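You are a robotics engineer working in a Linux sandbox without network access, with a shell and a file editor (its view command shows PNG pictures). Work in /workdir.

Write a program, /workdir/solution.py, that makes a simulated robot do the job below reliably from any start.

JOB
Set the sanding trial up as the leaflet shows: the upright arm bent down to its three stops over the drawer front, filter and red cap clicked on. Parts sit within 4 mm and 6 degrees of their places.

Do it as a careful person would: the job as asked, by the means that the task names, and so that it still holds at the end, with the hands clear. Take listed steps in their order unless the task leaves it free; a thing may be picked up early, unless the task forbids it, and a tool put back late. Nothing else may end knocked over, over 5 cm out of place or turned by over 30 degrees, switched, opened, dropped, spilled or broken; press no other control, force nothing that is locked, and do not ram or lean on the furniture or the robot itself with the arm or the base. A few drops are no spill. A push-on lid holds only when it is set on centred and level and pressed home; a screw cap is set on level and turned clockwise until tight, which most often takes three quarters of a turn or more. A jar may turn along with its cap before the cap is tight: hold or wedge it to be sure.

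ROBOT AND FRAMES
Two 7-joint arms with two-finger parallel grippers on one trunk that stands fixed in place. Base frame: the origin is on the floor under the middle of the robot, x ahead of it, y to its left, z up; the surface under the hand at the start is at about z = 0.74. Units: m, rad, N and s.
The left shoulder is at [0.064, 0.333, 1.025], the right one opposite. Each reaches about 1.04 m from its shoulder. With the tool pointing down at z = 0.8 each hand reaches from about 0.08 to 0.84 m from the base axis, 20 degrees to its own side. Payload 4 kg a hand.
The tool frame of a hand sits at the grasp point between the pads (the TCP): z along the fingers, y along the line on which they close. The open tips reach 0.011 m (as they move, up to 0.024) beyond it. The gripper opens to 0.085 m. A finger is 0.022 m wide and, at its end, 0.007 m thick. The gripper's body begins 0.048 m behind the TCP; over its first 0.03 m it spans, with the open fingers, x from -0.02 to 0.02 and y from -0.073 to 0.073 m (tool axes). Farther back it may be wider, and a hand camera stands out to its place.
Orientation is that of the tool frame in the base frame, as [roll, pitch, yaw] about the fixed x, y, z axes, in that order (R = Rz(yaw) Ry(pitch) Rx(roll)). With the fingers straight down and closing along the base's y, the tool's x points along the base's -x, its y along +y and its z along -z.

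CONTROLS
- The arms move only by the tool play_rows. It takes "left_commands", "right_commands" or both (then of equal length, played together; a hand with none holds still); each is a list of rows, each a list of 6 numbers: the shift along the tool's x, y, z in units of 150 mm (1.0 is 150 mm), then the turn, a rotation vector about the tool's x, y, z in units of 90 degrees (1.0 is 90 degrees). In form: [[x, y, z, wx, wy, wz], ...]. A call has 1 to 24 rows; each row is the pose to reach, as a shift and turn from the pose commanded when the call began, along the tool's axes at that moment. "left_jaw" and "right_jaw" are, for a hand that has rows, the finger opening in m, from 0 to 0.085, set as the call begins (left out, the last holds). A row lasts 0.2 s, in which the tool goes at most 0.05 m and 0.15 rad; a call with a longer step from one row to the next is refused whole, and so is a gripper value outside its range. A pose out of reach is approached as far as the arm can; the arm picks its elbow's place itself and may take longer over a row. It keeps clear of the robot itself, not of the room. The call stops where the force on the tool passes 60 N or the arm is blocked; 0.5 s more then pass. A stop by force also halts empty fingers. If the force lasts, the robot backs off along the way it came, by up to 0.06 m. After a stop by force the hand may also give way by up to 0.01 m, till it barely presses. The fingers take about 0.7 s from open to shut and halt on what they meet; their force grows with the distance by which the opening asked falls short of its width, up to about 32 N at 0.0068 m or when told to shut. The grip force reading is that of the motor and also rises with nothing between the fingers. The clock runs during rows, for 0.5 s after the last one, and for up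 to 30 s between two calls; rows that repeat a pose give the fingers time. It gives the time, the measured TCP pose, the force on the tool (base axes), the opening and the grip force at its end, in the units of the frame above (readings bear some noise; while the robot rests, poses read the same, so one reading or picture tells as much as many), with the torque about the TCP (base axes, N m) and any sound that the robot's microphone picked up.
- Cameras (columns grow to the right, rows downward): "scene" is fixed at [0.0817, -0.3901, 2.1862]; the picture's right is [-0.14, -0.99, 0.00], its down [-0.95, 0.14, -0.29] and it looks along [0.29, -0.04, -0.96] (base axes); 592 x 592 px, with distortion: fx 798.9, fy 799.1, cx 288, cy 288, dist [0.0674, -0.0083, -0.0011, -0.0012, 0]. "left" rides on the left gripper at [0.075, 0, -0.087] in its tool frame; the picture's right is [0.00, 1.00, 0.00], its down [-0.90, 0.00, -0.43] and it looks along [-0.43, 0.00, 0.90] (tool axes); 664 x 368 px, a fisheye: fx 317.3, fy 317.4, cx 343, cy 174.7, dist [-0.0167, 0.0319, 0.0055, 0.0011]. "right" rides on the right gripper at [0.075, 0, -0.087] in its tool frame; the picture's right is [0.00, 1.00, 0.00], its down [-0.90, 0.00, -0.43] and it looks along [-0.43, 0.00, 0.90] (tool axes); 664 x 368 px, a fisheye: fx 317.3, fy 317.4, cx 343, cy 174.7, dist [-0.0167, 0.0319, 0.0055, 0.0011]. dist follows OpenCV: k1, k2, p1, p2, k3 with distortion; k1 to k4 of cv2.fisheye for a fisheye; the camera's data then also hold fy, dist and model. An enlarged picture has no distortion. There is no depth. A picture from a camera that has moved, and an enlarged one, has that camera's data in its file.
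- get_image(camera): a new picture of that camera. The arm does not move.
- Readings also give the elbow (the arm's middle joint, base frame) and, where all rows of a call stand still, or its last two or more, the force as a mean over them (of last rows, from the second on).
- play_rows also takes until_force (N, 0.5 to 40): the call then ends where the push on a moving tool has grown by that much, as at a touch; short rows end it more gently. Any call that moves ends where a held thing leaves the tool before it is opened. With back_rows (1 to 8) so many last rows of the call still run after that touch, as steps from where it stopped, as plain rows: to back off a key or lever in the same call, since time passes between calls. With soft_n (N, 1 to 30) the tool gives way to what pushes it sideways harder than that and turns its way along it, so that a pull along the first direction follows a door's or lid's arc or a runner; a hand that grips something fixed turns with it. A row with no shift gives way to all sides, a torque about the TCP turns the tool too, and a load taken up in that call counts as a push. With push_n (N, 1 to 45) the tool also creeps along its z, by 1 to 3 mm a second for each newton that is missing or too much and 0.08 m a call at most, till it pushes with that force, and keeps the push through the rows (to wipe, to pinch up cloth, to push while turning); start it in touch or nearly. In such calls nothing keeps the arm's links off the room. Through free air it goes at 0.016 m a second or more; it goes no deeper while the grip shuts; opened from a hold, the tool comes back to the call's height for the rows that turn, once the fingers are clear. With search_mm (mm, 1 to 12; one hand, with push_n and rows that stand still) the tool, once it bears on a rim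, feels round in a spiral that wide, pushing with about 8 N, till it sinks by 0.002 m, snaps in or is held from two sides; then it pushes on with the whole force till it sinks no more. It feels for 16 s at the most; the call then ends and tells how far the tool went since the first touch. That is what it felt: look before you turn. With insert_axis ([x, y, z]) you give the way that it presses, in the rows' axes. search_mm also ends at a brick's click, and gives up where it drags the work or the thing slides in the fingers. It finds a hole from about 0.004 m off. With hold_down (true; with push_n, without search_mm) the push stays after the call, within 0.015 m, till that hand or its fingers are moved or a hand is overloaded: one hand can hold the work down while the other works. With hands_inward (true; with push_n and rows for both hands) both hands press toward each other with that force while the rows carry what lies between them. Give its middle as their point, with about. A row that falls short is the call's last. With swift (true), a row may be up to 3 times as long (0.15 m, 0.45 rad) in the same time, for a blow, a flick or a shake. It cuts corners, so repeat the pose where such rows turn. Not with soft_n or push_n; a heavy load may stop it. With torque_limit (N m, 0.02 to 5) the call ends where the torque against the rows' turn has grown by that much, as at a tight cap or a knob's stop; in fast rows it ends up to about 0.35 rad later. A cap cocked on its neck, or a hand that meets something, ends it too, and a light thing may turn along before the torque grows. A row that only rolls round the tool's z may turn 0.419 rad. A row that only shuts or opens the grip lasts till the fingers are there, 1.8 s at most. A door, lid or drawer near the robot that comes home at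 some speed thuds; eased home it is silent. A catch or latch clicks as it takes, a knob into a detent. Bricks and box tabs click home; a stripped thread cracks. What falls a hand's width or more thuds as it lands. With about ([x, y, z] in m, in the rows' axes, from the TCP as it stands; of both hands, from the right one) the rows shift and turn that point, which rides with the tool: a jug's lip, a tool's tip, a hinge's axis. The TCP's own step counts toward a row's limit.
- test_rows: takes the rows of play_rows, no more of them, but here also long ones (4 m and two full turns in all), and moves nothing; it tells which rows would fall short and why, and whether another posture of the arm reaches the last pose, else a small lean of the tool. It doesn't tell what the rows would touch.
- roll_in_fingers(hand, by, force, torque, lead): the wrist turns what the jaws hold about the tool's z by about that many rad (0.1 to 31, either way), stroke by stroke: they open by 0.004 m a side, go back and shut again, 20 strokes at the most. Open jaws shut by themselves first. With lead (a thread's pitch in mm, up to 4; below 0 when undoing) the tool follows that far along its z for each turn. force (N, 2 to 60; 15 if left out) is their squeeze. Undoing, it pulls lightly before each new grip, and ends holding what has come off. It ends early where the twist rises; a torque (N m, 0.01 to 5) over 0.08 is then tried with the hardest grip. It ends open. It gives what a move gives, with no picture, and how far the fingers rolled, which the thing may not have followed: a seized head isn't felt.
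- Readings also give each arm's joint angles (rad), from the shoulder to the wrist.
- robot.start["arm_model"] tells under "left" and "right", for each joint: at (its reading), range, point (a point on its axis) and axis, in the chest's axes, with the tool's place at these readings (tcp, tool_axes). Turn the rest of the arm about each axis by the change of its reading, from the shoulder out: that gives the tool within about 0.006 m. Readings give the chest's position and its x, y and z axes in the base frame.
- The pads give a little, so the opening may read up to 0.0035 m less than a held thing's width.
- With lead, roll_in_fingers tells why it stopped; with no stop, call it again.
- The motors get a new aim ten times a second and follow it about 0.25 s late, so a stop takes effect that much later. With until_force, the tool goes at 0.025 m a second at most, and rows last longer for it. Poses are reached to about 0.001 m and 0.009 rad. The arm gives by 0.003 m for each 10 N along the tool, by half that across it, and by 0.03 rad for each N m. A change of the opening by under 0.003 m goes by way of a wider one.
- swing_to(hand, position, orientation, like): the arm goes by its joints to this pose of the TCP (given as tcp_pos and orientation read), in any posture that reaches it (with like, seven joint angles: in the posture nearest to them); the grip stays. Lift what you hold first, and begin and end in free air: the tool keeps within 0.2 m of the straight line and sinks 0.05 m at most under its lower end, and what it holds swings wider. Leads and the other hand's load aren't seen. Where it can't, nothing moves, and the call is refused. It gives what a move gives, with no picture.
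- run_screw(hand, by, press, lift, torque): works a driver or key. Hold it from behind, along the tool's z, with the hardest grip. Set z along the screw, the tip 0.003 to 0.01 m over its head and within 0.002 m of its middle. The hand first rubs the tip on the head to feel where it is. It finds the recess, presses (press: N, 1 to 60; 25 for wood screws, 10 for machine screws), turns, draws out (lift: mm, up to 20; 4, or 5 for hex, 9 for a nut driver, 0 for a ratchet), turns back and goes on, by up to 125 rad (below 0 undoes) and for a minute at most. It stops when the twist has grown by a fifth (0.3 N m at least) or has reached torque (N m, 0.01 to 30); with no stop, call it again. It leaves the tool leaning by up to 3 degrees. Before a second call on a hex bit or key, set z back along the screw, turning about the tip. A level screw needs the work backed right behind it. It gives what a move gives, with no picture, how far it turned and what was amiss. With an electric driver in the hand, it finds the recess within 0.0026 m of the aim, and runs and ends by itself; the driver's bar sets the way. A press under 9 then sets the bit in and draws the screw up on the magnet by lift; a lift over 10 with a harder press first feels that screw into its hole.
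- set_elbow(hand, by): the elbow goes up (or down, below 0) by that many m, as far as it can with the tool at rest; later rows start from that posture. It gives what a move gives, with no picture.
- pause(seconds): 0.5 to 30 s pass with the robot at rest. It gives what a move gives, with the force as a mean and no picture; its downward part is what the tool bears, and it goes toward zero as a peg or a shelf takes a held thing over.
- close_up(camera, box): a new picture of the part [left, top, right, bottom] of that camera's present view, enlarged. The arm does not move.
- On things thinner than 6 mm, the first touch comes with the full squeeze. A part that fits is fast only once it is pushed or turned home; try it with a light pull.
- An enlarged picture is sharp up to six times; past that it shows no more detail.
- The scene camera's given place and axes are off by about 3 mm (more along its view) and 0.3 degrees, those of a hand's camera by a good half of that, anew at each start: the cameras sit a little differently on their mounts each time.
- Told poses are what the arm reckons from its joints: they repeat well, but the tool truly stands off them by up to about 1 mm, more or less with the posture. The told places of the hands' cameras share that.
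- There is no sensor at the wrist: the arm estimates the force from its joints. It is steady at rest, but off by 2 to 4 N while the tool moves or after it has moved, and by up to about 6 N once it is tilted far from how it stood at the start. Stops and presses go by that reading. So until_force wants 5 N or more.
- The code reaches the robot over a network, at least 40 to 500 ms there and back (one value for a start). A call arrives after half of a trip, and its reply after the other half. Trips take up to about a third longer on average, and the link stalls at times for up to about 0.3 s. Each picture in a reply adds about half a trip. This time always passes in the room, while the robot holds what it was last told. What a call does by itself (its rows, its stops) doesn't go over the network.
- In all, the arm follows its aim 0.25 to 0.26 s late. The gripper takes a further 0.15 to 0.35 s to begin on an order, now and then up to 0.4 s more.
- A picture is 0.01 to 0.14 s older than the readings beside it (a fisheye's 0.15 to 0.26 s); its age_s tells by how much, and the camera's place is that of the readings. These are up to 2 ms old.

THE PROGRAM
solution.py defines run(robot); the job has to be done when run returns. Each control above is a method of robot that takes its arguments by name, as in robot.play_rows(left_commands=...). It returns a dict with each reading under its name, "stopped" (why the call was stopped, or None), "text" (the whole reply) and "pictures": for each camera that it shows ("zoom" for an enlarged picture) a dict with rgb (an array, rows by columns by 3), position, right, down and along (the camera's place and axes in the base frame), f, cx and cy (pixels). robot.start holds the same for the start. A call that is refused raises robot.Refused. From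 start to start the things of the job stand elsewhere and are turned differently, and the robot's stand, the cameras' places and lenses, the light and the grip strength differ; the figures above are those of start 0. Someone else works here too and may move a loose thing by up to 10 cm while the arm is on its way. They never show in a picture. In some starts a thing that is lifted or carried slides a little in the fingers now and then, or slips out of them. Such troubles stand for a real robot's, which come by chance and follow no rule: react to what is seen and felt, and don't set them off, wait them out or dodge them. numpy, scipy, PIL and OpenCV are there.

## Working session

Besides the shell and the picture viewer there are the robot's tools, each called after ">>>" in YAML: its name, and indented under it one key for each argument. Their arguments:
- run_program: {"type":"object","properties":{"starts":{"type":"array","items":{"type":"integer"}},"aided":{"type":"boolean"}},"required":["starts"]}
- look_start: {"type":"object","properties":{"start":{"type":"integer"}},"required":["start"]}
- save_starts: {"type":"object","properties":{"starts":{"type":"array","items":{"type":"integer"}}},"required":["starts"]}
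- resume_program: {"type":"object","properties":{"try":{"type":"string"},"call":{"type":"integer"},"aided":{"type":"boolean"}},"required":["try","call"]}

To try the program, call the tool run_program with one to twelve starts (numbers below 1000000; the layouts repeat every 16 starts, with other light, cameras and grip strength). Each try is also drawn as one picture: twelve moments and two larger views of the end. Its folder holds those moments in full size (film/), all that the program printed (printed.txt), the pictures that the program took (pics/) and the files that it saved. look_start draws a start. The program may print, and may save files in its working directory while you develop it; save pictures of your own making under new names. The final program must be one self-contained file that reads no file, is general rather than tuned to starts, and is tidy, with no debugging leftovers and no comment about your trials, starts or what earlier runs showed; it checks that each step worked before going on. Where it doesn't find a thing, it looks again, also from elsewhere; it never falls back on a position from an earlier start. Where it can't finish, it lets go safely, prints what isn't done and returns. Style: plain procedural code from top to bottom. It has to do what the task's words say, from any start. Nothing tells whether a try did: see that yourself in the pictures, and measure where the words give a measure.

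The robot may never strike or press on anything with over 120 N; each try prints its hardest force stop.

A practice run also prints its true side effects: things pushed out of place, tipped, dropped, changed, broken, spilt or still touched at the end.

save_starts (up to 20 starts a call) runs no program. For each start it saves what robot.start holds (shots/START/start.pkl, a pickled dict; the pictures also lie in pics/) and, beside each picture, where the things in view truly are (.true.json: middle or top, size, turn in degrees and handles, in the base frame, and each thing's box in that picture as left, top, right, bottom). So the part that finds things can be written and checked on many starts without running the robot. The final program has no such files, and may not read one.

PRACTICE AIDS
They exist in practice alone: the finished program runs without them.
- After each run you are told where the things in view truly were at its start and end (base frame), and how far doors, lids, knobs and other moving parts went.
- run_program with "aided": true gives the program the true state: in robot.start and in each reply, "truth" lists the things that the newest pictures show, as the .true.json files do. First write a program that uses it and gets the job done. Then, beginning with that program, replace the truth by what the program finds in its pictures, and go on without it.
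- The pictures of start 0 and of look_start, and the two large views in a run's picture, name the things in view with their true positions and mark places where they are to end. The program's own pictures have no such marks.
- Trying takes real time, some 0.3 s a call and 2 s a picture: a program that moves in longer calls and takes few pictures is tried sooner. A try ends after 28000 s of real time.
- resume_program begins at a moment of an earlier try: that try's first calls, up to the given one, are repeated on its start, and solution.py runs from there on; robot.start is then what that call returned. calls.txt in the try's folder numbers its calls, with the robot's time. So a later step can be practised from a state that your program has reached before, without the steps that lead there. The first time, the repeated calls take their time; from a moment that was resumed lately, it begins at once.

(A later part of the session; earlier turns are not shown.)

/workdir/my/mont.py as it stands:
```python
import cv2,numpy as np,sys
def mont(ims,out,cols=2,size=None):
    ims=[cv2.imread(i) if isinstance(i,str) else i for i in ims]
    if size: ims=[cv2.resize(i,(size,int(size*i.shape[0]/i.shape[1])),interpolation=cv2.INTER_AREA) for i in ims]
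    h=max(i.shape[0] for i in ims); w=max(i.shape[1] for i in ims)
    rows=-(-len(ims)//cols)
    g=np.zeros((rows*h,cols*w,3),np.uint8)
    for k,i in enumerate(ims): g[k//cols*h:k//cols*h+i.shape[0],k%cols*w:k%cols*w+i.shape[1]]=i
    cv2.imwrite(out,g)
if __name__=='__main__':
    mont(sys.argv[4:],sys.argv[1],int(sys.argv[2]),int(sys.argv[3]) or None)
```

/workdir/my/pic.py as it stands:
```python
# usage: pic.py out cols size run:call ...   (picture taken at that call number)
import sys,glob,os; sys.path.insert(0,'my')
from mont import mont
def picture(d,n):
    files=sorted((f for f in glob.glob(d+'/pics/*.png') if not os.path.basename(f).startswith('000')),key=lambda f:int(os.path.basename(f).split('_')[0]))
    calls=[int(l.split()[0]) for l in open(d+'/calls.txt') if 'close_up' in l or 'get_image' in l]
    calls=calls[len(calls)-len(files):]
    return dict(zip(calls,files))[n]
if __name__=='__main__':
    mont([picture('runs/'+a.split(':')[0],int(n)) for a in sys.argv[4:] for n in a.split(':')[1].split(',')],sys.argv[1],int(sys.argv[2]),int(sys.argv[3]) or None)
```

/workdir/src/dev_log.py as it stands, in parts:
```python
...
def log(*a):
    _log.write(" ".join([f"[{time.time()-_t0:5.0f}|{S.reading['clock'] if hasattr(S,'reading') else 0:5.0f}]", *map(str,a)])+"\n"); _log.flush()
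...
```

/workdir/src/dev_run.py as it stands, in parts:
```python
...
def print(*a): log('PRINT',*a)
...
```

>>> run_program:
  starts: [28,29,30,31,32,33,34,35,36,37,38,39]
  aided: true

```text
start 28: the program ran to its end; ended at 467 s after 205 calls; force stops 0; side effects: none; picture: runs/016_start28/film.png
truly, at the start (base frame, m): bench dog middle [0.555, -0.324, 0.754], turned 67.0 degrees; bench dog middle [0.315, -0.137, 0.754], turned 92.0 degrees; bench dog middle [0.352, -0.124, 0.766], turned 47.0 degrees; bench dog middle [0.338, -0.206, 0.751], turned 148.0 degrees; back fence middle [0.412, 0.381, 0.754], turned -156.0 degrees; primed drawer front middle [0.48, 0.235, 0.761], turned 0.0 degrees; ring weight middle [0.65, -0.184, 0.746], turned -110.0 degrees; ring weight middle [0.457, -0.309, 0.746], turned -97.0 degrees; keeper cap middle [0.588, -0.217, 0.761], turned -90.0 degrees; dust filter middle [0.578, -0.167, 0.777], turned -90.0 degrees; sander head middle [0.451, -0.104, 1.117], turned to -0.0 degrees (shut 0.0, open 70.0); forearm link middle [0.539, -0.102, 1.015], turned to -0.0 degrees (shut 0.0, open 90.0); upper arm link middle [0.501, -0.102, 0.874], turned to -0.0 degrees (shut 0.0, open 20.0); trial bed middle [0.48, 0.02, 0.788], turned -90.0 degrees; trial arm kit board middle [0.48, 0.045, 0.753], turned -90.0 degrees; door rail middle [0.667, -0.313, 0.749], turned -2.0 degrees
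truly, at the end (base frame, m): bench dog middle [0.555, -0.324, 0.754], turned 67.0 degrees; bench dog middle [0.315, -0.137, 0.754], turned 92.0 degrees; bench dog middle [0.352, -0.124, 0.766], turned 47.0 degrees; bench dog middle [0.338, -0.205, 0.751], turned 148.0 degrees; back fence middle [0.488, 0.065, 0.77], turned 90.0 degrees; primed drawer front middle [0.48, 0.235, 0.761], turned 0.0 degrees; ring weight middle [0.65, -0.184, 0.746], turned -110.0 degrees; ring weight middle [0.457, -0.309, 0.746], turned -97.0 degrees; keeper cap middle [0.588, -0.217, 0.761], turned -90.0 degrees; dust filter middle [0.578, -0.167, 0.777], turned -90.0 degrees
truly, parts that move: sander head turns from 0 (shut) to 70 (open) degrees: -0 at the start, -0 to -0 on the way, -0 at the end; forearm link turns from 0 (shut) to 90 (open) degrees: -0 at the start, -0 to -0 on the way, -0 at the end; upper arm link turns from 0 (shut) to 20 (open) degrees: -0 at the start, -0 to -0 on the way, -0 at the end

start 29: the program ran to its end; ended at 1823 s after 834 calls; force stops 0; side effects: none; picture: runs/016_start29/film.png
truly, at the start (base frame, m): bench dog middle [0.506, -0.063, 0.766], turned -5.0 degrees; bench dog middle [0.449, -0.212, 0.766], turned 83.0 degrees; bench dog middle [0.231, -0.144, 0.754], turned -1.0 degrees; bench dog middle [0.463, -0.26, 0.748], turned -15.0 degrees; back fence middle [0.38, 0.31, 0.767], turned 0.0 degrees; primed drawer front middle [0.38, 0.235, 0.761], turned 0.0 degrees; ring weight middle [0.21, -0.023, 0.746], turned 37.0 degrees; ring weight middle [0.331, -0.284, 0.746], turned 37.0 degrees; keeper cap middle [0.482, -0.229, 0.761], turned 90.0 degrees; dust filter middle [0.478, -0.167, 0.777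], turned -90.0 degrees; forearm link middle [0.439, -0.102, 1.015], turned to -0.0 degrees (shut 0.0, open 90.0); sander head middle [0.351, -0.104, 1.117], turned to -0.0 degrees (shut 0.0, open 70.0); upper arm link middle [0.401, -0.102, 0.874], turned to -0.0 degrees (shut 0.0, open 20.0); door rail middle [0.54, -0.296, 0.749], turned 4.0 degrees; door rail middle [0.565, -0.378, 0.749], turned 0.0 degrees; leaflet middle [0.702, 0.024, 0.873], turned -100.0 degrees
truly, at the end (base frame, m): bench dog middle [0.35, 0.149, 0.77], turned 79.0 degrees; bench dog middle [0.35, -0.018, 0.77], turned -68.0 degrees; bench dog middle [0.312, 0.015, 0.77], turned 39.0 degrees; bench dog middle [0.312, 0.115, 0.77], turned -54.0 degrees; back fence middle [0.388, 0.066, 0.77], turned -90.0 degrees; primed drawer front middle [0.35, 0.066, 0.779], turned -90.0 degrees; ring weight middle [0.349, 0.065, 0.925], turned 22.0 degrees; ring weight middle [0.498, -0.328, 0.756], turned 46.0 degrees; keeper cap middle [0.482, -0.229, 0.761], turned 90.0 degrees; dust filter middle [0.35, 0.119, 0.861], turned -128.0 degrees
truly, parts that move: forearm link turns from 0 (shut) to 90 (open) degrees: -0 at the start, -0 to 90 on the way, 90 at the end; sander head turns from 0 (shut) to 70 (open) degrees: -0 at the start, -0 to 70 on the way, 70 at the end; upper arm link turns from 0 (shut) to 20 (open) degrees: -0 at the start, -0 to 20 on the way, 20 at the end

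start 30: the program ran to its end; ended at 1654 s after 764 calls; force stops 0; side effects: none; picture: runs/016_start30/film.png
truly, at the start (base frame, m): bench dog middle [0.632, -0.563, 0.752], turned 130.0 degrees; bench dog middle [0.312, -0.595, 0.754], turned -117.0 degrees; bench dog middle [0.372, -0.689, 0.754], turned -139.0 degrees; bench dog middle [0.312, -0.669, 0.754], turned 94.0 degrees; back fence middle [0.823, -0.201, 0.754], turned -76.0 degrees; primed drawer front middle [0.682, -0.279, 0.761], turned -45.0 degrees; ring weight middle [0.305, -0.432, 0.746], turned -61.0 degrees; ring weight middle [0.369, -0.617, 0.758], turned -144.0 degrees; keeper cap middle [0.439, -0.701, 0.761], turned 75.0 degrees; dust filter middle [0.467, -0.633, 0.777], turned -135.0 degrees; sander head middle [0.422, -0.499, 1.117], turned to -0.0 degrees (shut 0.0, open 70.0); forearm link middle [0.485, -0.559, 1.015], turned to -0.0 degrees (shut 0.0, open 90.0); upper arm link middle [0.459, -0.533, 0.874], turned to -0.0 degrees (shut 0.0, open 20.0); trial bed middle [0.53, -0.431, 0.788], turned -135.0 degrees; trial arm kit board middle [0.548, -0.414, 0.753], turned -135.0 degrees
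truly, at the end (base frame, m): bench dog middle [0.55, -0.316, 0.77], turned 102.0 degrees; bench dog middle [0.482, -0.437, 0.77], turned 48.0 degrees; bench dog middle [0.479, -0.387, 0.77], turned -47.0 degrees; bench dog middle [0.6, -0.32, 0.77], turned 169.0 degrees; back fence middle [0.568, -0.405, 0.77], turned -135.0 degrees; primed drawer front middle [0.541, -0.379, 0.779], turned -135.0 degrees; ring weight middle [0.542, -0.378, 0.925], turned -81.0 degrees; ring weight middle [0.571, -0.602, 0.746], turned -67.0 degrees; keeper cap middle [0.439, -0.701, 0.761], turned 75.0 degrees; dust filter middle [0.579, -0.34, 0.861], turned -165.0 degrees
truly, parts that move: sander head turns from 0 (shut) to 70 (open) degrees: -0 at the start, -0 to 70 on the way, 70 at the end; forearm link turns from 0 (shut) to 90 (open) degrees: -0 at the start, -0 to 90 on the way, 90 at the end; upper arm link turns from 0 (shut) to 20 (open) degrees: -0 at the start, -0 to 20 on the way, 20 at the end

start 31: the program ran to its end; ended at 401 s after 155 calls; force stops 0; side effects: trial fence on the floor; picture: runs/016_start31/film.png
truly, at the start (base frame, m): bench dog middle [0.605, -0.257, 0.748], turned 116.0 degrees; bench dog middle [0.485, -0.293, 0.754], turned -109.0 degrees; bench dog middle [0.625, -0.153, 0.754], turned 160.0 degrees; bench dog middle [0.308, -0.038, 0.754], turned 16.0 degrees; back fence middle [0.372, 0.293, 0.76], turned 95.0 degrees; primed drawer front middle [0.48, 0.235, 0.761], turned 0.0 degrees; ring weight middle [0.711, -0.159, 0.746], turned 125.0 degrees; ring weight middle [0.407, -0.287, 0.746], turned -8.0 degrees; keeper cap middle [0.571, -0.21, 0.761], turned 56.0 degrees; dust filter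 middle [0.578, -0.167, 0.777], turned -90.0 degrees; forearm link middle [0.539, -0.102, 1.015], turned to -0.0 degrees (shut 0.0, open 90.0); sander head middle [0.451, -0.104, 1.117], turned to -0.0 degrees (shut 0.0, open 70.0); upper arm link middle [0.501, -0.102, 0.874], turned to -0.0 degrees (shut 0.0, open 20.0); door rail middle [0.665, -0.302, 0.749], turned 0.0 degrees; door rail middle [0.665, -0.378, 0.749], turned 0.0 degrees; plain stile middle [0.705, -0.454, 0.749], turned 0.0 degrees
truly, at the end (base frame, m): bench dog middle [0.605, -0.257, 0.748], turned 116.0 degrees; bench dog middle [0.485, -0.293, 0.754], turned -109.0 degrees; bench dog middle [0.625, -0.153, 0.754], turned 160.0 degrees; bench dog middle [0.308, -0.038, 0.754], turned 16.0 degrees; back fence middle [0.087, 0.52, 0.008], turned -104.0 degrees; primed drawer front middle [0.48, 0.235, 0.761], turned 0.0 degrees; ring weight middle [0.711, -0.159, 0.746], turned 125.0 degrees; ring weight middle [0.407, -0.287, 0.746], turned -8.0 degrees; keeper cap middle [0.571, -0.21, 0.761], turned 56.0 degrees; dust filter middle [0.578, -0.167, 0.777], turned -90.0 degrees
truly, parts that move: forearm link turns from 0 (shut) to 90 (open) degrees: -0 at the start, -0 to -0 on the way, -0 at the end; sander head turns from 0 (shut) to 70 (open) degrees: -0 at the start, -0 to -0 on the way, -0 at the end; upper arm link turns from 0 (shut) to 20 (open) degrees: -0 at the start, -0 to -0 on the way, -0 at the end

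start 32: the program ran to its end; ended at 1656 s after 629 calls; force stops 0; side effects: none; picture: runs/016_start32/film.png
truly, at the start (base frame, m): bench dog middle [0.32, -0.552, 0.754], turned -19.0 degrees; bench dog middle [0.524, -0.841, 0.754], turned -71.0 degrees; bench dog middle [0.384, -0.542, 0.766], turned 161.0 degrees; bench dog middle [0.394, -0.781, 0.754], turned 58.0 degrees; back fence middle [0.833, -0.282, 0.754], turned 112.0 degrees; primed drawer front middle [0.718, -0.386, 0.761], turned -45.0 degrees; ring weight middle [0.268, -0.706, 0.746], turned -179.0 degrees; ring weight middle [0.435, -0.478, 0.756], turned 45.0 degrees; keeper cap middle [0.439, -0.821, 0.749], turned 43.0 degrees; dust filter middle [0.503, -0.739, 0.777], turned -135.0 degrees; sander head middle [0.457, -0.605, 1.117], turned to -0.0 degrees (shut 0.0, open 70.0); forearm link middle [0.521, -0.665, 1.015], turned to -0.0 degrees (shut 0.0, open 90.0); upper arm link middle [0.494, -0.639, 0.874], turned to -0.0 degrees (shut 0.0, open 20.0); trial bed middle [0.566, -0.538, 0.788], turned -135.0 degrees; trial arm kit board middle [0.583, -0.52, 0.753], turned -135.0 degrees
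truly, at the end (base frame, m): bench dog middle [0.585, -0.423, 0.77], turned 12.0 degrees; bench dog middle [0.456, -0.843, 0.748], turned 67.0 degrees; bench dog middle [0.515, -0.493, 0.77], turned -168.0 degrees; bench dog middle [0.635, -0.426, 0.77], turned 110.0 degrees; back fence middle [0.603, -0.511, 0.77], turned -135.0 degrees; primed drawer front middle [0.718, -0.386, 0.761], turned -45.0 degrees; ring weight middle [0.268, -0.706, 0.746], turned -179.0 degrees; ring weight middle [0.435, -0.478, 0.756], turned 45.0 degrees; keeper cap middle [0.431, -0.818, 0.749], turned 77.0 degrees; dust filter middle [0.503, -0.739, 0.777], turned -135.0 degrees; sander head middle [0.457, -0.605, 1.117], turned to -0.0 degrees (shut 0.0, open 70.0); forearm link middle [0.521, -0.665, 1.015], turned to -0.0 degrees (shut 0.0, open 90.0)
truly, parts that move: sander head turns from 0 (shut) to 70 (open) degrees: -0 at the start, -0 to -0 on the way, -0 at the end; forearm link turns from 0 (shut) to 90 (open) degrees: -0 at the start, -0 to -0 on the way, -0 at the end; upper arm link turns from 0 (shut) to 20 (open) degrees: -0 at the start, -0 to -0 on the way, -0 at the end

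start 33: the program ran to its end; ended at 2202 s after 760 calls; force stops 0; side effects: none; picture: runs/016_start33/film.png
truly, at the start (base frame, m): bench dog middle [0.413, -0.234, 0.754], turned 21.0 degrees; bench dog middle [0.628, -0.309, 0.754], turned 172.0 degrees; bench dog middle [0.577, -0.256, 0.754], turned -163.0 degrees; bench dog middle [0.728, -0.075, 0.748], turned -74.0 degrees; back fence middle [0.619, 0.409, 0.748], turned 7.0 degrees; primed drawer front middle [0.562, 0.252, 0.761], turned 177.0 degrees; ring weight middle [0.566, -0.205, 0.758], turned 79.0 degrees; ring weight middle [0.471, -0.341, 0.746], turned 157.0 degrees; keeper cap middle [0.688, -0.217, 0.761], turned -90.0 degrees; dust filter middle [0.678, -0.167, 0.777], turned -90.0 degrees; sander head middle [0.551, -0.105, 1.117], turned to -0.0 degrees (shut 0.0, open 70.0); forearm link middle [0.639, -0.102, 1.015], turned to -0.0 degrees (shut 0.0, open 90.0); upper arm link middle [0.601, -0.102, 0.874], turned to -0.0 degrees (shut 0.0, open 20.0); trial bed middle [0.58, 0.02, 0.788], turned -90.0 degrees; trial arm kit board middle [0.58, 0.045, 0.753], turned -90.0 degrees; door rail middle [0.765, -0.378, 0.749], turned 0.0 degrees
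truly, at the end (base frame, m): bench dog middle [0.512, 0.115, 0.77], turned 61.0 degrees; bench dog middle [0.55, 0.149, 0.77], turned -143.0 degrees; bench dog middle [0.638, -0.375, 0.748], turned -66.0 degrees; bench dog middle [0.513, 0.015, 0.77], turned -57.0 degrees; back fence middle [0.588, 0.065, 0.77], turned -90.0 degrees; primed drawer front middle [0.562, 0.252, 0.761], turned 177.0 degrees; ring weight middle [0.566, -0.205, 0.758], turned 79.0 degrees; ring weight middle [0.471, -0.341, 0.746], turned 157.0 degrees; keeper cap middle [0.688, -0.217, 0.761], turned -90.0 degrees; dust filter middle [0.678, -0.167, 0.777], turned -90.0 degrees
truly, parts that move: sander head turns from 0 (shut) to 70 (open) degrees: -0 at the start, -0 to -0 on the way, -0 at the end; forearm link turns from 0 (shut) to 90 (open) degrees: -0 at the start, -0 to -0 on the way, -0 at the end; upper arm link turns from 0 (shut) to 20 (open) degrees: -0 at the start, -0 to -0 on the way, -0 at the end

start 34: the program ran to its end; ended at 678 s after 257 calls; force stops 0; side effects: trial dog1 on the floor; picture: runs/016_start34/film.png
truly, at the start (base frame, m): bench dog middle [0.469, -0.266, 0.754], turned 136.0 degrees; bench dog middle [0.586, -0.296, 0.754], turned -30.0 degrees; bench dog middle [0.453, 0.041, 0.766], turned 172.0 degrees; bench dog middle [0.651, -0.238, 0.766], turned -4.0 degrees; back fence middle [0.445, 0.397, 0.748], turned 52.0 degrees; primed drawer front middle [0.58, 0.235, 0.761], turned 0.0 degrees; ring weight middle [0.435, -0.03, 0.752], turned -119.0 degrees; ring weight middle [0.433, -0.164, 0.752], turned 24.0 degrees; keeper cap middle [0.68, -0.269, 0.749], turned -106.0 degrees; dust filter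 middle [0.678, -0.167, 0.777], turned -90.0 degrees; sander head middle [0.551, -0.104, 1.117], turned to -0.0 degrees (shut 0.0, open 70.0); forearm link middle [0.639, -0.102, 1.015], turned to -0.0 degrees (shut 0.0, open 90.0); upper arm link middle [0.601, -0.102, 0.874], turned to -0.0 degrees (shut 0.0, open 20.0); trial arm kit board middle [0.58, 0.045, 0.753], turned -90.0 degrees; trial bed middle [0.58, 0.02, 0.788], turned -90.0 degrees; door rail middle [0.765, -0.302, 0.749], turned 0.0 degrees
truly, at the end (base frame, m): bench dog middle [0.469, -0.266, 0.754], turned 136.0 degrees; bench dog middle [0.453, 0.041, 0.766], turned 172.0 degrees; bench dog middle [0.651, -0.238, 0.766], turned -4.0 degrees; back fence middle [0.588, 0.065, 0.77], turned 90.0 degrees; primed drawer front middle [0.58, 0.235, 0.761], turned 0.0 degrees; ring weight middle [0.435, -0.03, 0.752], turned -119.0 degrees; ring weight middle [0.433, -0.164, 0.752], turned 24.0 degrees; keeper cap middle [0.68, -0.269, 0.749], turned -106.0 degrees; dust filter middle [0.678, -0.167, 0.777], turned -90.0 degrees
truly, parts that move: sander head turns from 0 (shut) to 70 (open) degrees: -0 at the start, -0 to -0 on the way, -0 at the end; forearm link turns from 0 (shut) to 90 (open) degrees: -0 at the start, -0 to -0 on the way, -0 at the end; upper arm link turns from 0 (shut) to 20 (open) degrees: -0 at the start, -0 to -0 on the way, -0 at the end

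start 35: the program ran to its end; ended at 1532 s after 666 calls; force stops 0; side effects: none; picture: runs/016_start35/film.png
truly, at the start (base frame, m): bench dog middle [0.633, -0.098, 0.754], turned 109.0 degrees; bench dog middle [0.338, 0.067, 0.754], turned 100.0 degrees; bench dog middle [0.344, 0.033, 0.754], turned -15.0 degrees; bench dog middle [0.632, -0.049, 0.754], turned 72.0 degrees; back fence middle [0.543, 0.42, 0.767], turned -28.0 degrees; primed drawer front middle [0.48, 0.335, 0.761], turned 0.0 degrees; ring weight middle [0.39, -0.217, 0.746], turned -29.0 degrees; ring weight middle [0.483, -0.204, 0.746], turned -137.0 degrees; keeper cap middle [0.588, -0.117, 0.761], turned -90.0 degrees; dust filter middle [0.578, -0.067, 0.777], turned -90.0 degrees; forearm link middle [0.539, -0.002, 1.015], turned to -0.0 degrees (shut 0.0, open 90.0); sander head middle [0.451, -0.004, 1.117], turned to -0.0 degrees (shut 0.0, open 70.0); upper arm link middle [0.501, -0.002, 0.874], turned to -0.0 degrees (shut 0.0, open 20.0); trial bed middle [0.48, 0.12, 0.788], turned -90.0 degrees; trial arm kit board middle [0.48, 0.145, 0.753], turned -90.0 degrees; leaflet middle [0.744, 0.22, 0.873], turned -85.0 degrees
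truly, at the end (base frame, m): bench dog middle [0.413, 0.216, 0.77], turned -11.0 degrees; bench dog middle [0.412, 0.116, 0.77], turned 77.0 degrees; bench dog middle [0.45, 0.249, 0.77], turned 8.0 degrees; bench dog middle [0.45, 0.082, 0.77], turned 56.0 degrees; back fence middle [0.488, 0.166, 0.77], turned -90.0 degrees; primed drawer front middle [0.45, 0.166, 0.779], turned -90.0 degrees; ring weight middle [0.45, 0.165, 0.925], turned 33.0 degrees; ring weight middle [0.579, -0.236, 0.746], turned -143.0 degrees; keeper cap middle [0.588, -0.117, 0.761], turned -90.0 degrees; dust filter middle [0.45, 0.22, 0.861], turned -120.0 degrees
truly, parts that move: forearm link turns from 0 (shut) to 90 (open) degrees: -0 at the start, -0 to 90 on the way, 90 at the end; sander head turns from 0 (shut) to 70 (open) degrees: -0 at the start, -0 to 70 on the way, 70 at the end; upper arm link turns from 0 (shut) to 20 (open) degrees: -0 at the start, -0 to 20 on the way, 20 at the end

start 36: the program ran to its end; ended at 1239 s after 578 calls; force stops 0; side effects: none; picture: runs/016_start36/film.png
truly, at the start (base frame, m): bench dog middle [0.377, -0.009, 0.754], turned -33.0 degrees; bench dog middle [0.463, -0.204, 0.754], turned 165.0 degrees; bench dog middle [0.506, -0.222, 0.754], turned 39.0 degrees; bench dog middle [0.569, -0.186, 0.766], turned 28.0 degrees; back fence middle [0.469, 0.434, 0.754], turned -17.0 degrees; primed drawer front middle [0.559, 0.295, 0.761], turned -4.0 degrees; ring weight middle [0.378, -0.238, 0.746], turned 167.0 degrees; ring weight middle [0.744, -0.116, 0.746], turned -154.0 degrees; keeper cap middle [0.651, -0.178, 0.761], turned 25.0 degrees; dust filter middle [0.628, -0.117, 0.777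], turned -90.0 degrees; sander head middle [0.501, -0.055, 1.117], turned to -0.0 degrees (shut 0.0, open 70.0); forearm link middle [0.589, -0.052, 1.015], turned to -0.0 degrees (shut 0.0, open 90.0); upper arm link middle [0.551, -0.052, 0.874], turned to -0.0 degrees (shut 0.0, open 20.0); trial arm kit board middle [0.53, 0.095, 0.753], turned -90.0 degrees; trial bed middle [0.53, 0.07, 0.788], turned -90.0 degrees; leaflet middle [0.782, 0.141, 0.873], turned -90.0 degrees
truly, at the end (base frame, m): bench dog middle [0.5, 0.032, 0.77], turned 101.0 degrees; bench dog middle [0.462, 0.065, 0.77], turned -11.0 degrees; bench dog middle [0.5, 0.199, 0.77], turned 108.0 degrees; bench dog middle [0.462, 0.165, 0.77], turned 162.0 degrees; back fence middle [0.538, 0.116, 0.77], turned 90.0 degrees; primed drawer front middle [0.501, 0.116, 0.779], turned -90.0 degrees; ring weight middle [0.5, 0.115, 0.925], turned -134.0 degrees; ring weight middle [0.5, 0.116, 0.937], turned -119.0 degrees; keeper cap middle [0.5, 0.115, 0.953], turned 10.0 degrees; dust filter middle [0.5, 0.169, 0.861], turned -61.0 degrees
truly, parts that move: sander head turns from 0 (shut) to 70 (open) degrees: -0 at the start, -0 to 70 on the way, 70 at the end; forearm link turns from 0 (shut) to 90 (open) degrees: -0 at the start, -0 to 90 on the way, 90 at the end; upper arm link turns from 0 (shut) to 20 (open) degrees: -0 at the start, -0 to 20 on the way, 20 at the end

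start 37: the program ran to its end; ended at 1298 s after 583 calls; force stops 0; side effects: none; picture: runs/016_start37/film.png
truly, at the start (base frame, m): bench dog middle [0.342, -0.284, 0.754], turned 167.0 degrees; bench dog middle [0.404, -0.198, 0.766], turned 45.0 degrees; bench dog middle [0.586, -0.214, 0.754], turned 105.0 degrees; bench dog middle [0.254, -0.257, 0.754], turned -78.0 degrees; back fence middle [0.418, 0.415, 0.748], turned 178.0 degrees; primed drawer front middle [0.38, 0.235, 0.761], turned 0.0 degrees; ring weight middle [0.582, -0.143, 0.746], turned 33.0 degrees; ring weight middle [0.418, -0.322, 0.746], turned 147.0 degrees; keeper cap middle [0.49, -0.235, 0.761], turned 56.0 degrees; dust filter middle [0.478, -0.167, 0.777], turned -90.0 degrees; sander head middle [0.351, -0.104, 1.117], turned to -0.0 degrees (shut 0.0, open 70.0); forearm link middle [0.439, -0.102, 1.015], turned to -0.0 degrees (shut 0.0, open 90.0); upper arm link middle [0.401, -0.102, 0.874], turned to -0.0 degrees (shut 0.0, open 20.0); trial bed middle [0.38, 0.02, 0.788], turned -90.0 degrees; trial arm kit board middle [0.38, 0.045, 0.753], turned -90.0 degrees; door rail middle [0.565, -0.302, 0.749], turned 0.0 degrees
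truly, at the end (base frame, m): bench dog middle [0.35, -0.018, 0.77], turned -168.0 degrees; bench dog middle [0.312, 0.016, 0.77], turned -180.0 degrees; bench dog middle [0.312, 0.116, 0.77], turned 149.0 degrees; bench dog middle [0.35, 0.149, 0.77], turned -35.0 degrees; back fence middle [0.388, 0.066, 0.77], turned -90.0 degrees; primed drawer front middle [0.351, 0.066, 0.779], turned -90.0 degrees; ring weight middle [0.35, 0.065, 0.937], turned -168.0 degrees; ring weight middle [0.35, 0.065, 0.925], turned -144.0 degrees; keeper cap middle [0.35, 0.066, 0.953], turned 106.0 degrees; dust filter middle [0.35, 0.12, 0.861], turned -133.0 degrees
truly, parts that move: sander head turns from 0 (shut) to 70 (open) degrees: -0 at the start, -0 to 70 on the way, 70 at the end; forearm link turns from 0 (shut) to 90 (open) degrees: -0 at the start, -0 to 90 on the way, 90 at the end; upper arm link turns from 0 (shut) to 20 (open) degrees: -0 at the start, -0 to 20 on the way, 20 at the end

start 38: the program ran to its end; ended at 1276 s after 587 calls; force stops 0; side effects: none; picture: runs/016_start38/film.png
truly, at the start (base frame, m): bench dog middle [0.365, -0.555, 0.766], turned -63.0 degrees; bench dog middle [0.475, -0.413, 0.754], turned -132.0 degrees; bench dog middle [0.336, -0.728, 0.754], turned 14.0 degrees; bench dog middle [0.372, -0.807, 0.754], turned -155.0 degrees; back fence middle [0.826, -0.3, 0.754], turned -18.0 degrees; primed drawer front middle [0.763, -0.405, 0.761], turned -40.0 degrees; ring weight middle [0.296, -0.563, 0.746], turned -157.0 degrees; ring weight middle [0.297, -0.786, 0.746], turned 33.0 degrees; keeper cap middle [0.474, -0.781, 0.761], turned -135.0 degrees; dust filter middle [0.503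, -0.739, 0.777], turned -135.0 degrees; sander head middle [0.457, -0.605, 1.117], turned to -0.0 degrees (shut 0.0, open 70.0); forearm link middle [0.521, -0.665, 1.015], turned to -0.0 degrees (shut 0.0, open 90.0); upper arm link middle [0.494, -0.639, 0.874], turned to -0.0 degrees (shut 0.0, open 20.0); trial bed middle [0.566, -0.538, 0.788], turned -135.0 degrees; trial arm kit board middle [0.583, -0.52, 0.753], turned -135.0 degrees; door rail middle [0.469, -0.896, 0.749], turned -45.0 degrees
truly, at the end (base frame, m): bench dog middle [0.585, -0.423, 0.77], turned 30.0 degrees; bench dog middle [0.515, -0.493, 0.77], turned -80.0 degrees; bench dog middle [0.517, -0.543, 0.77], turned 141.0 degrees; bench dog middle [0.636, -0.425, 0.77], turned -110.0 degrees; back fence middle [0.603, -0.511, 0.77], turned -135.0 degrees; primed drawer front middle [0.576, -0.484, 0.779], turned -135.0 degrees; ring weight middle [0.576, -0.484, 0.925], turned -141.0 degrees; ring weight middle [0.615, -0.709, 0.746], turned -157.0 degrees; keeper cap middle [0.474, -0.781, 0.761], turned -135.0 degrees; dust filter middle [0.615, -0.446, 0.861], turned 78.0 degrees
truly, parts that move: sander head turns from 0 (shut) to 70 (open) degrees: -0 at the start, -0 to 70 on the way, 70 at the end; forearm link turns from 0 (shut) to 90 (open) degrees: -0 at the start, -0 to 90 on the way, 90 at the end; upper arm link turns from 0 (shut) to 20 (open) degrees: -0 at the start, -0 to 20 on the way, 20 at the end

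start 39: the program ran to its end; ended at 1069 s after 368 calls; force stops 0; side effects: none; picture: runs/016_start39/film.png
truly, at the start (base frame, m): bench dog middle [0.478, -0.683, 0.754], turned -33.0 degrees; bench dog middle [0.35, -0.402, 0.754], turned -96.0 degrees; bench dog middle [0.221, -0.664, 0.754], turned 57.0 degrees; bench dog middle [0.489, -0.76, 0.754], turned 161.0 degrees; back fence middle [0.776, -0.231, 0.754], turned -25.0 degrees; primed drawer front middle [0.647, -0.315, 0.761], turned -45.0 degrees; ring weight middle [0.235, -0.516, 0.746], turned 69.0 degrees; ring weight middle [0.297, -0.429, 0.746], turned 21.0 degrees; keeper cap middle [0.404, -0.711, 0.761], turned -135.0 degrees; dust filter middle [0.432, -0.668, 0.777], turned -135.0 degrees; sander head middle [0.386, -0.534, 1.117], turned to -0.0 degrees (shut 0.0, open 70.0); forearm link middle [0.45, -0.594, 1.015], turned to -0.0 degrees (shut 0.0, open 90.0); upper arm link middle [0.423, -0.568, 0.874], turned to -0.0 degrees (shut 0.0, open 20.0); door rail middle [0.344, -0.879, 0.749], turned -45.0 degrees; door rail middle [0.398, -0.825, 0.749], turned -45.0 degrees
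truly, at the end (base frame, m): bench dog middle [0.478, -0.683, 0.754], turned -33.0 degrees; bench dog middle [0.35, -0.402, 0.754], turned -96.0 degrees; bench dog middle [0.221, -0.664, 0.754], turned 57.0 degrees; bench dog middle [0.489, -0.76, 0.754], turned 161.0 degrees; back fence middle [0.684, -0.294, 0.766], turned -47.0 degrees; primed drawer front middle [0.646, -0.315, 0.761], turned -45.0 degrees; ring weight middle [0.235, -0.516, 0.746], turned 69.0 degrees; ring weight middle [0.297, -0.429, 0.746], turned 21.0 degrees; keeper cap middle [0.404, -0.711, 0.761], turned -135.0 degrees; dust filter middle [0.432, -0.668, 0.777], turned -135.0 degrees; sander head middle [0.386, -0.534, 1.117], turned to -0.0 degrees (shut 0.0, open 70.0); forearm link middle [0.45, -0.594, 1.015], turned to -0.0 degrees (shut 0.0, open 90.0); upper arm link middle [0.423, -0.568, 0.874], turned to -0.0 degrees (shut 0.0, open 20.0)
truly, parts that move: sander head turns from 0 (shut) to 70 (open) degrees: -0 at the start, -0 to -0 on the way, -0 at the end; forearm link turns from 0 (shut) to 90 (open) degrees: -0 at the start, -0 to -0 on the way, -0 at the end; upper arm link turns from 0 (shut) to 20 (open) degrees: -0 at the start, -0 to -0 on the way, -0 at the end
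```

```bash
cd /workdir && for d in runs/016_*; do echo "== $d"; grep "DROP\|PRINT\|Error" $d/log.txt | grep -v "test drop" | sed -E 's/^\[ *[0-9]+\| *([0-9]+)\] +/\1 /; s/PRINT (Setback: )?//' | cut -c1-90 | awk '{k=$0; sub(/^[0-9]+ /,"",k); if(k==p){n++} else {if(n)print "   x"n; n=0; print} p=k}'; done; cat /tmp/t32.txt; ls -la my/tight*.pkl
```

```text
== runs/016_start28
343 the hand did not reach its pose
   x13
466 Not done: dog, drawer front, bending the arm, filter, ring, cap
== runs/016_start29
246 DROP fence [-0.2556 -0.0144  0.881 ]
249 the fence slipped out of the fingers
330 there is no clear way for the arm
   x1
436 a swing fell short (stopped (left hand): the held thing left the tool; the commanded p
436 the fence slipped out of the fingers
639 a swing fell short (stopped (right hand): the held thing left the tool; the commanded 
639 the dog slipped out of the fingers
778 DROP drawer front [-0.1394 -0.0064  0.87  ]
781 the drawer front slipped out of the fingers
946 DROP filter [0.1345 0.1872 0.9307]
949 the filter slipped out of the fingers
1035 DROP ring [0.3324 0.0946 0.8737]
1038 the ring slipped out of the fingers
1121 the ring cannot be gripped where it lies
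   x7
1823 Not done: ring, cap
== runs/016_start30
578 DROP drawer front [-0.1621 -0.0082  0.8645]
580 the drawer front slipped out of the fingers
751 DROP ring [0.1307 0.1679 0.9409]
754 the ring slipped out of the fingers
839 the ring cannot be gripped where it lies
   x9
1654 Not done: ring, cap
== runs/016_start31
274 the fence slipped out of the fingers
397 a fence is nowhere to be seen
401 Not done: fence, dog, drawer front, bending the arm, filter, ring, cap
== runs/016_start32
268 DROP fence [-0.1247  0.1102  0.887 ]
271 the fence slipped out of the fingers
428 the fence is not between the fingers
   x1
884 the dog is no longer where it was
962 DROP dog [0.2832 0.1302 0.8918]
966 the dog slipped out of the fingers
1088 the dog cannot be gripped where it lies
   x6
1656 Not done: dog, drawer front, bending the arm, filter, ring, cap
== runs/016_start33
334 DROP fence [-0.13    0.0513  0.9068]
338 the fence slipped out of the fingers
670 the dog slipped out of the fingers
717 DROP dog [ 0.235  -0.015   0.8734]
720 the dog slipped out of the fingers
846 the dog cannot be gripped where it lies
   x8
2201 Not done: dog, drawer front, bending the arm, filter, ring, cap
== runs/016_start34
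345 DROP fence [-0.2706 -0.063   0.8806]
348 the fence slipped out of the fingers
512 DROP dog [ 0.1259 -0.0882  0.8772]
516 the dog slipped out of the fingers
670 a dog is nowhere to be seen
678 Not done: dog, drawer front, bending the arm, filter, ring, cap
== runs/016_start35
275 DROP fence [-0.2731  0.0616  0.8771]
278 the fence slipped out of the fingers
372 a swing fell short (stopped (right hand): the held thing left the tool; the commanded 
372 the dog slipped out of the fingers
711 a swing fell short (stopped (left hand): the held thing left the tool; the commanded p
711 the drawer front slipped out of the fingers
753 a swing fell short (stopped (left hand): the held thing left the tool; the commanded p
753 the drawer front slipped out of the fingers
788 DROP drawer front [-0.051  -0.0269  0.8674]
791 the drawer front slipped out of the fingers
1016 DROP ring [0.3413 0.0667 0.8663]
1020 the ring slipped out of the fingers
1074 the ring cannot be gripped where it lies
   x9
1532 Not done: ring, cap
== runs/016_start36
314 DROP fence [-0.2838 -0.0178  0.8781]
318 the fence slipped out of the fingers
595 DROP dog [ 0.0731 -0.1399  0.8733]
598 the dog slipped out of the fingers
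928 DROP ring [0.2267 0.201  0.9553]
932 the ring slipped out of the fingers
1056 DROP cap [0.2303 0.1302 0.9014]
1060 the cap slipped out of the fingers
1239 The sanding trial is set up.
== runs/016_start37
405 DROP dog [-0.1051  0.0656  0.9928]
409 the dog slipped out of the fingers
677 DROP drawer front [-0.1688 -0.0022  0.8685]
680 the drawer front slipped out of the fingers
834 DROP filter [0.1947 0.1994 0.8914]
838 the filter slipped out of the fingers
977 DROP ring [0.0004 0.1582 0.9731]
980 the ring slipped out of the fingers
1162 DROP cap [0.2035 0.1262 0.8995]
1166 the cap slipped out of the fingers
1298 The sanding trial is set up.
== runs/016_start38
528 DROP filter [0.1558 0.0934 0.9831]
531 the filter slipped out of the fingers
642 DROP ring [-0.0013  0.0148  1.0212]
646 the ring slipped out of the fingers
716 the ring cannot be gripped where it lies
   x7
1276 Not done: ring, cap
== runs/016_start39
239 DROP fence [-0.2924  0.0229  0.8793]
243 the fence slipped out of the fingers
268 the fence cannot be gripped where it lies
   x11
1069 Not done: fence, dog, drawer front, bending the arm, filter, ring, cap
-rw-r--r-- 1 agent agent 48822 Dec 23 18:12 my/tight0.pkl
-rw-r--r-- 1 agent agent 48822 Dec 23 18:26 my/tight1.pkl
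```

```bash
cd /workdir && c() { sed -E 's/^\[ *[0-9]+\| *([0-9]+)\] +/\1 /' | cut -c1-${1:-175}; }; echo 28; grep -n -m1 -B9 -A6 "did not reach" runs/016_start28/log.txt | cut -d- -f2- | c 200; echo 31; grep -m1 -B16 "slipped" runs/016_start31/log.txt | c; echo 29; grep -m1 -B4 "no clear way" runs/016_start29/log.txt | c
```

```text
28
329 CARRY dog
329 PICK dog [ 0.2253 -0.1483  0.7493] left final 68>45 tip [-2.1 -0.   4.8] w 16.0
329 #118 swing_to left [0.476 0.115 0.903] q [ 0.18  0.56 -0.45  1.65  0.27  0.99  0.86] dq 0.01   1.3s
331 #119 swing_to left [0.296 0.12  0.887] q [ 0.91  0.48 -0.45  2.12  0.82  1.1   0.47] dq 0.01   2.1s
334 #120 swing_to left [ 0.278 -0.2    0.893] q [ 1.51  0.97 -0.32  1.64  1.49  1.47  0.56] dq 0.00   2.3s
337 #121 play_rows left n1 {'left_jaw': 0.023} at [ 0.22   -0.2016  0.8924] F [2.3, -0.2, -1.1] open 0.0228 grip 0.0   1.2s
338 #122 play_rows left n6 {} at [ 0.2195 -0.2013  0.7926] F [2.1, 0.4, -0.2] open 0.0228 grip 0.0  {'left hand out of reach, approached as far as the arm can': "row 6 (row 6: the arm would meet the r
340 #123 play_rows left n1 {} at [ 0.2196 -0.2014  0.7929] F [2.4, 0.0, 0.5] open 0.0228 grip 0.0  {'left hand out of reach, approached as far as the arm can': "row 1 (row 1: the arm would meet the ro
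342 #124 play_rows left n1 {} at [ 0.2196 -0.2014  0.7928] F [2.4, 0.5, 0.5] open 0.0228 grip 0.1  {'left hand out of reach, approached as far as the arm can': "row 1 (row 1: the arm would meet the ro
151:[  455|  343] PRINT Setback: the hand did not reach its pose
343 #125 play_rows left n5 {} at [ 0.2194 -0.2017  0.8929] F [2.0, 0.1, -1.2] open 0.0228 grip 0.1   1.6s
344 CARRY dog
344 PICK dog [ 0.2253 -0.1483  0.7493] left final 68>45 tip [-2.1 -0.   4.8] w 16.0
344 #126 swing_to left [ 0.278 -0.2    0.893] q [ 1.51  0.97 -0.32  1.64  1.49  1.47  0.56] dq 0.00   1.1s
346 #127 play_rows left n1 {'left_jaw': 0.023} at [ 0.2199 -0.2019  0.8923] F [2.2, -0.5, -0.4] open 0.0228 grip 0.2   0.7s
347 #128 play_rows left n6 {} at [ 0.2199 -0.2012  0.7931] F [3.2, -0.6, -0.7] open 0.0228 grip 0.0  {'left hand out of reach, approached as far as the arm can': "row 6 (row 6: the arm would meet the 
31
252 FIT fence 2 [-0.2742 -0.1042  0.757 ] -> [-0.2736 -0.107   0.7678] [-0.12  0.07  0.99] score 0.96 lead 0.28
252 READY ['right', 'left'] {}
252 CARRY fence
252 PICK fence [-0.2736 -0.107   0.7678] right final 9>15 tip [ 3.  -0.   3.2] w 16.0
252 #98 swing_to right [0.377 0.287 0.862] q [ 1.03  1.04 -0.    0.75 -0.15  1.28  0.65] dq 0.01   10.3s
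265 #99 play_rows right n1 {'right_jaw': 0.023} at [-0.2682 -0.1022  0.8615] F [0.8, -0.9, -1.1] open 0.0228 grip 0.0   2.2s
267 #100 play_rows right n2 {} at [-0.2677 -0.1027  0.8223] F [-1.3, -0.2, -0.1] open 0.0228 grip 0.1   1.0s
268 #101 close_up right    2.5s
268 GLANCE fence  tool [ 0.3  0.1 -0. ] rot [-0.  -0.   0.1] sup far 0.82 near 0.83 err [0.4 0.1 1. ] tilt -0
268 #102 play_rows right n1 {} at [-0.2678 -0.1019  0.8223] F [-0.2, -0.4, -0.9] open 0.0228 grip 0.1   0.8s
269 #103 play_rows right n8 {'until_force': 7} at [-0.2729 -0.1055  0.7872] F [-0.5, -1.1, 0.4] open 0.0228 grip 0.0   2.2s
271 FEEL short 0.5
271 #104 play_rows right n1 {'right_jaw': 0.007000000000000001} at [-0.273  -0.1053  0.7876] F [-0.4, 0.2, 0.0] open 0.0161 grip 27.9   1.5s
272 #105 close_up right    1.8s
272 HOLD fence  tool [ 0.1 -0.6 -0. ] rot [-0.2 -0.4 -0.1] sup far 0.72 near 0.72 err [ 0.5 -0.3  1.1] tilt -0
272 #106 play_rows right n6 {} at [-0.2731 -0.1052  0.8835] F [-0.2, -1.3, -1.2] open 0.0076 grip 0.1   3.0s
274 PRINT Setback: the fence slipped out of the fingers
29
322 FIT fence 2 [0.215 0.04  0.822] -> [0.2152 0.0398 0.8223] [ 0.53 -0.85 -0.  ] score 0.98 lead 0.35
322 CARRY fence
322 PICK fence [0.2152 0.0398 0.8223] left final 30>60 tip [-5.6  0.  10.2] w 16.0
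322 #150 swing_to right [ 0.22 -0.58  1.24] q [-1.   -0.    0.    1.23  0.    1.91  0.05] dq 0.16   6.5s
330 PRINT Setback: there is no clear way for the arm
```

```bash
cd /workdir && c() { sed -E 's/^\[ *[0-9]+\| *([0-9]+)\] +/\1 /' | cut -c1-${1:-175}; }; grep -m1 "out of reach" runs/016_start28/log.txt | cut -c130-700; grep -h -o "out of reach.*" runs/01[3-6]_*/log.txt | sed -E 's/[0-9]+/N/g' | cut -c1-200 | sort | uniq -c; grep -l "out of reach" runs/01[3-6]_*/log.txt; sed -n '/#150 swing/,/#160/p' runs/016_start29/log.txt | c 150; python3 my/pic.py my/a.png 3 420 016_start31:97,101,105 2>&1 | tail -1; ls runs/016_start31 runs/016_start31/film | tr '\n' ' '
```

```text
reach, approached as far as the arm can': "row 6 (row 6: the arm would meet the robot's body; short by 0.018 m and 0.0 rad)"} 2.4s
     42 out of reach, approached as far as the arm can': "row N (row N: the arm would meet the robot's body; short by N.N m and N.N rad)"} N.Ns
runs/016_start28/log.txt
322 #150 swing_to right [ 0.22 -0.58  1.24] q [-1.   -0.    0.    1.23  0.    1.91  0.05] dq 0.16   6.5s
330 PRINT Setback: there is no clear way for the arm
330 CARRY fence
330 PICK fence [0.2152 0.0398 0.8223] left final 30>60 tip [-5.6  0.  10.2] w 16.0
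330 #151 swing_to left [0.581 0.328 1.175] q [ 0.23  0.46  0.41  0.88 -0.14  1.72  0.4 ] dq 0.01   5.1s
337 #152 swing_to left [0.599 0.023 1.12 ] q [ 0.78  0.69  0.55  0.7  -0.22  1.63  0.58] dq 0.04   2.1s
339 #153 swing_to left [ 0.411 -0.283  1.054] q [ 1.33  0.92  0.68  0.52 -0.29  1.54  0.76] dq 0.06   1.9s
341 #154 swing_to left [ 0.391 -0.212  0.893] q [1.37 1.   0.3  0.87 0.26 1.39 1.33] dq 0.04   2.1s
344 #155 play_rows left n1 {'left_jaw': 0.02300000000000002} at [0.2326 0.0119 0.893 ] F [0.1, -0.1, -0.8] open 0.0235 grip 0.0   1.3s
345 #156 play_rows left n2 {} at [0.2321 0.0114 0.8673] F [-0.6, 0.2, -0.9] open 0.0235 grip 0.1   0.8s
346 #157 play_rows left n1 {} at [0.233  0.013  0.8689] F [0.7, 0.7, -1.5] open 0.0235 grip 0.1   0.7s
347 #158 play_rows left n1 {} at [0.2323 0.0113 0.8681] F [-0.8, 0.6, -1.2] open 0.0235 grip 0.0   0.9s
348 #159 close_up left    2.8s
348 GLANCE fence  tool [ 0.  -0.7 -0.1] rot [-0.  0.  0.] sup far 0.94 near 0.94 err [ 0.  -0.5  0.4] tilt 0
348 #160 play_rows left n1 {} at [0.2331 0.0119 0.8676] F [-1.2, 1.5, -1.1] open 0.0235 grip 0.0   0.9s
runs/016_start31: calls.txt ck_106.pkl ck_97.pkl film film.png glances.pkl log.txt pics printed.txt solution.py state.pkl  runs/016_start31/film: 00_0s.png 01_26s.png 02_56s.png 03_72s.png 04_102s.png 05_120s.png 06_155s.png 07_184s.png 08_234s.png 09_281s.png 10_356s.png 11_401s.png 
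```

View /workdir/my/a.png

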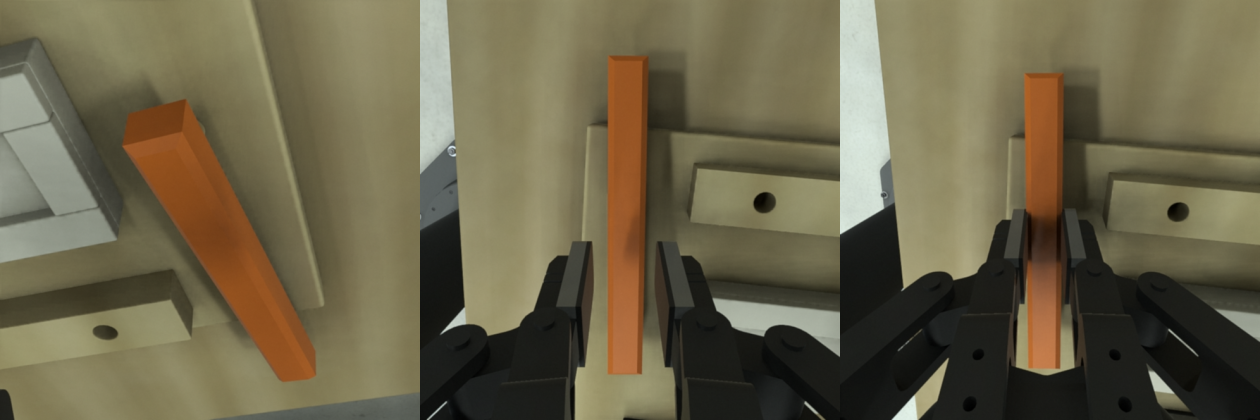

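```bash
cd /workdir && cat > my/slips.py <<'E'
import re,glob,sys,numpy as np
def vec(s): return np.array([float(x) for x in s.replace('[','').replace(']','').split()])
for f in sorted(sum((glob.glob(f'runs/{r}_*/log.txt') for r in sys.argv[2:]),[])):
    L=open(f).read().split('\n')
    for i,l in enumerate(L):
        m=re.search(r'the ([a-z ]+) slipped',l)
        if not m: continue
        test=any('test drop' in x for x in L[i-6:i])
        if test!=(sys.argv[1]=='test'): continue
        k=max(j for j in range(i) if ' PICK ' in L[j]); pick=vec(re.search(r'PICK [a-z ]+(\[.*?\])',L[k]).group(1))
        at=[vec(re.search(r' at (\[.*?\])',x).group(1)) for x in L[k:i+4] if ' at [' in x and 'play_rows' in x][-1]
        calls=[x.split('] ')[1].split()[1][:5]+('*' if 'left the tool' in x else '') for x in L[k:i] if re.match(r'\[.*?\] #',x)]
        t=[int(re.match(r'\[.*?\| *(\d+)',x).group(1)) for x in L[k:i] if 'HOLD' in x]
        te=int(re.match(r'\[.*?\| *(\d+)',l).group(1))
        nx=[x for x in L[i:] if ' FIT '+m.group(1) in x and float(re.search(r'score (\S+)',x).group(1))>.58]
        end=vec(re.search(r'-> (\[.*?\])',nx[0]).group(1)) if nx else None
        sw=[x for x in L[k:i] if 'swing_to' in x][-1]
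        print(f.split('/')[1],m.group(1)[:6],'dt',te-t[0] if t else '','pick',pick.round(2),'last',calls[-1],'swing goal z',vec(re.search(r'(\[[^\]]*\]) q',sw).group(1))[2].round(2),'end',None if end is None else end.round(2),'moved %.2f'%np.linalg.norm((end-pick)[:2]) if nx else '')
E
python3 my/slips.py real 013 014 015 016
```

```text
013_start3 ring dt  pick [0.32 0.   0.75] last swing swing goal z 0.86 end [0.2  0.04 0.76] moved 0.13
014_start14 dog dt 23 pick [-0.1   0.06  0.78] last play_* swing goal z 0.87 end [-0.06 -0.02  0.78] moved 0.09
014_start2 drawer dt 4 pick [-0.21 -0.    0.76] last swing* swing goal z 0.87 end [-0.21 -0.    0.76] moved 0.00
014_start2 filter dt 6 pick [0.19 0.1  0.78] last swing* swing goal z 1.08 end [0.18 0.09 0.78] moved 0.01
014_start4 drawer dt 5 pick [-0.22  0.03  0.76] last swing* swing goal z 0.88 end [-0.16 -0.01  0.78] moved 0.07
014_start4 drawer dt 2 pick [-0.16 -0.01  0.77] last play_* swing goal z 0.86 end [-0.16 -0.01  0.77] moved 0.00
015_start22 fence dt 11 pick [-0.38 -0.03  0.75] last swing swing goal z 0.92 end [-0.07  0.17  0.75] moved 0.37
015_start22 fence dt 12 pick [-0.07  0.17  0.75] last swing* swing goal z 0.89 end [-0.09 -0.1   0.78] moved 0.28
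015_start26 dog dt 11 pick [0.13 0.14 0.76] last swing* swing goal z 0.88 end [-0.04 -0.01  0.79] moved 0.23
016_start29 fence dt 39 pick [-0.1   0.05  0.84] last swing* swing goal z 0.87 end [-0.04  0.01  0.79] moved 0.08
016_start29 dog dt 8 pick [0.23 0.07 0.77] last swing* swing goal z 0.88 end [0.02 0.17 0.75] moved 0.23
016_start31 fence dt 2 pick [-0.27 -0.11  0.77] last play_ swing goal z 0.86 end None 
016_start33 dog dt 2 pick [0.33 0.05 0.76] last play_* swing goal z 0.86 end [0.33 0.05 0.76] moved 0.00
016_start35 dog dt 15 pick [0.22 0.15 0.76] last swing* swing goal z 0.88 end [-0.01 -0.04  0.78] moved 0.30
016_start35 drawer dt 5 pick [-0.21  0.    0.76] last swing* swing goal z 0.87 end [-0.09 -0.03  0.79] moved 0.13
016_start35 drawer dt 9 pick [-0.09 -0.03  0.79] last swing* swing goal z 0.87 end [-0.05 -0.02  0.79] moved 0.04
```

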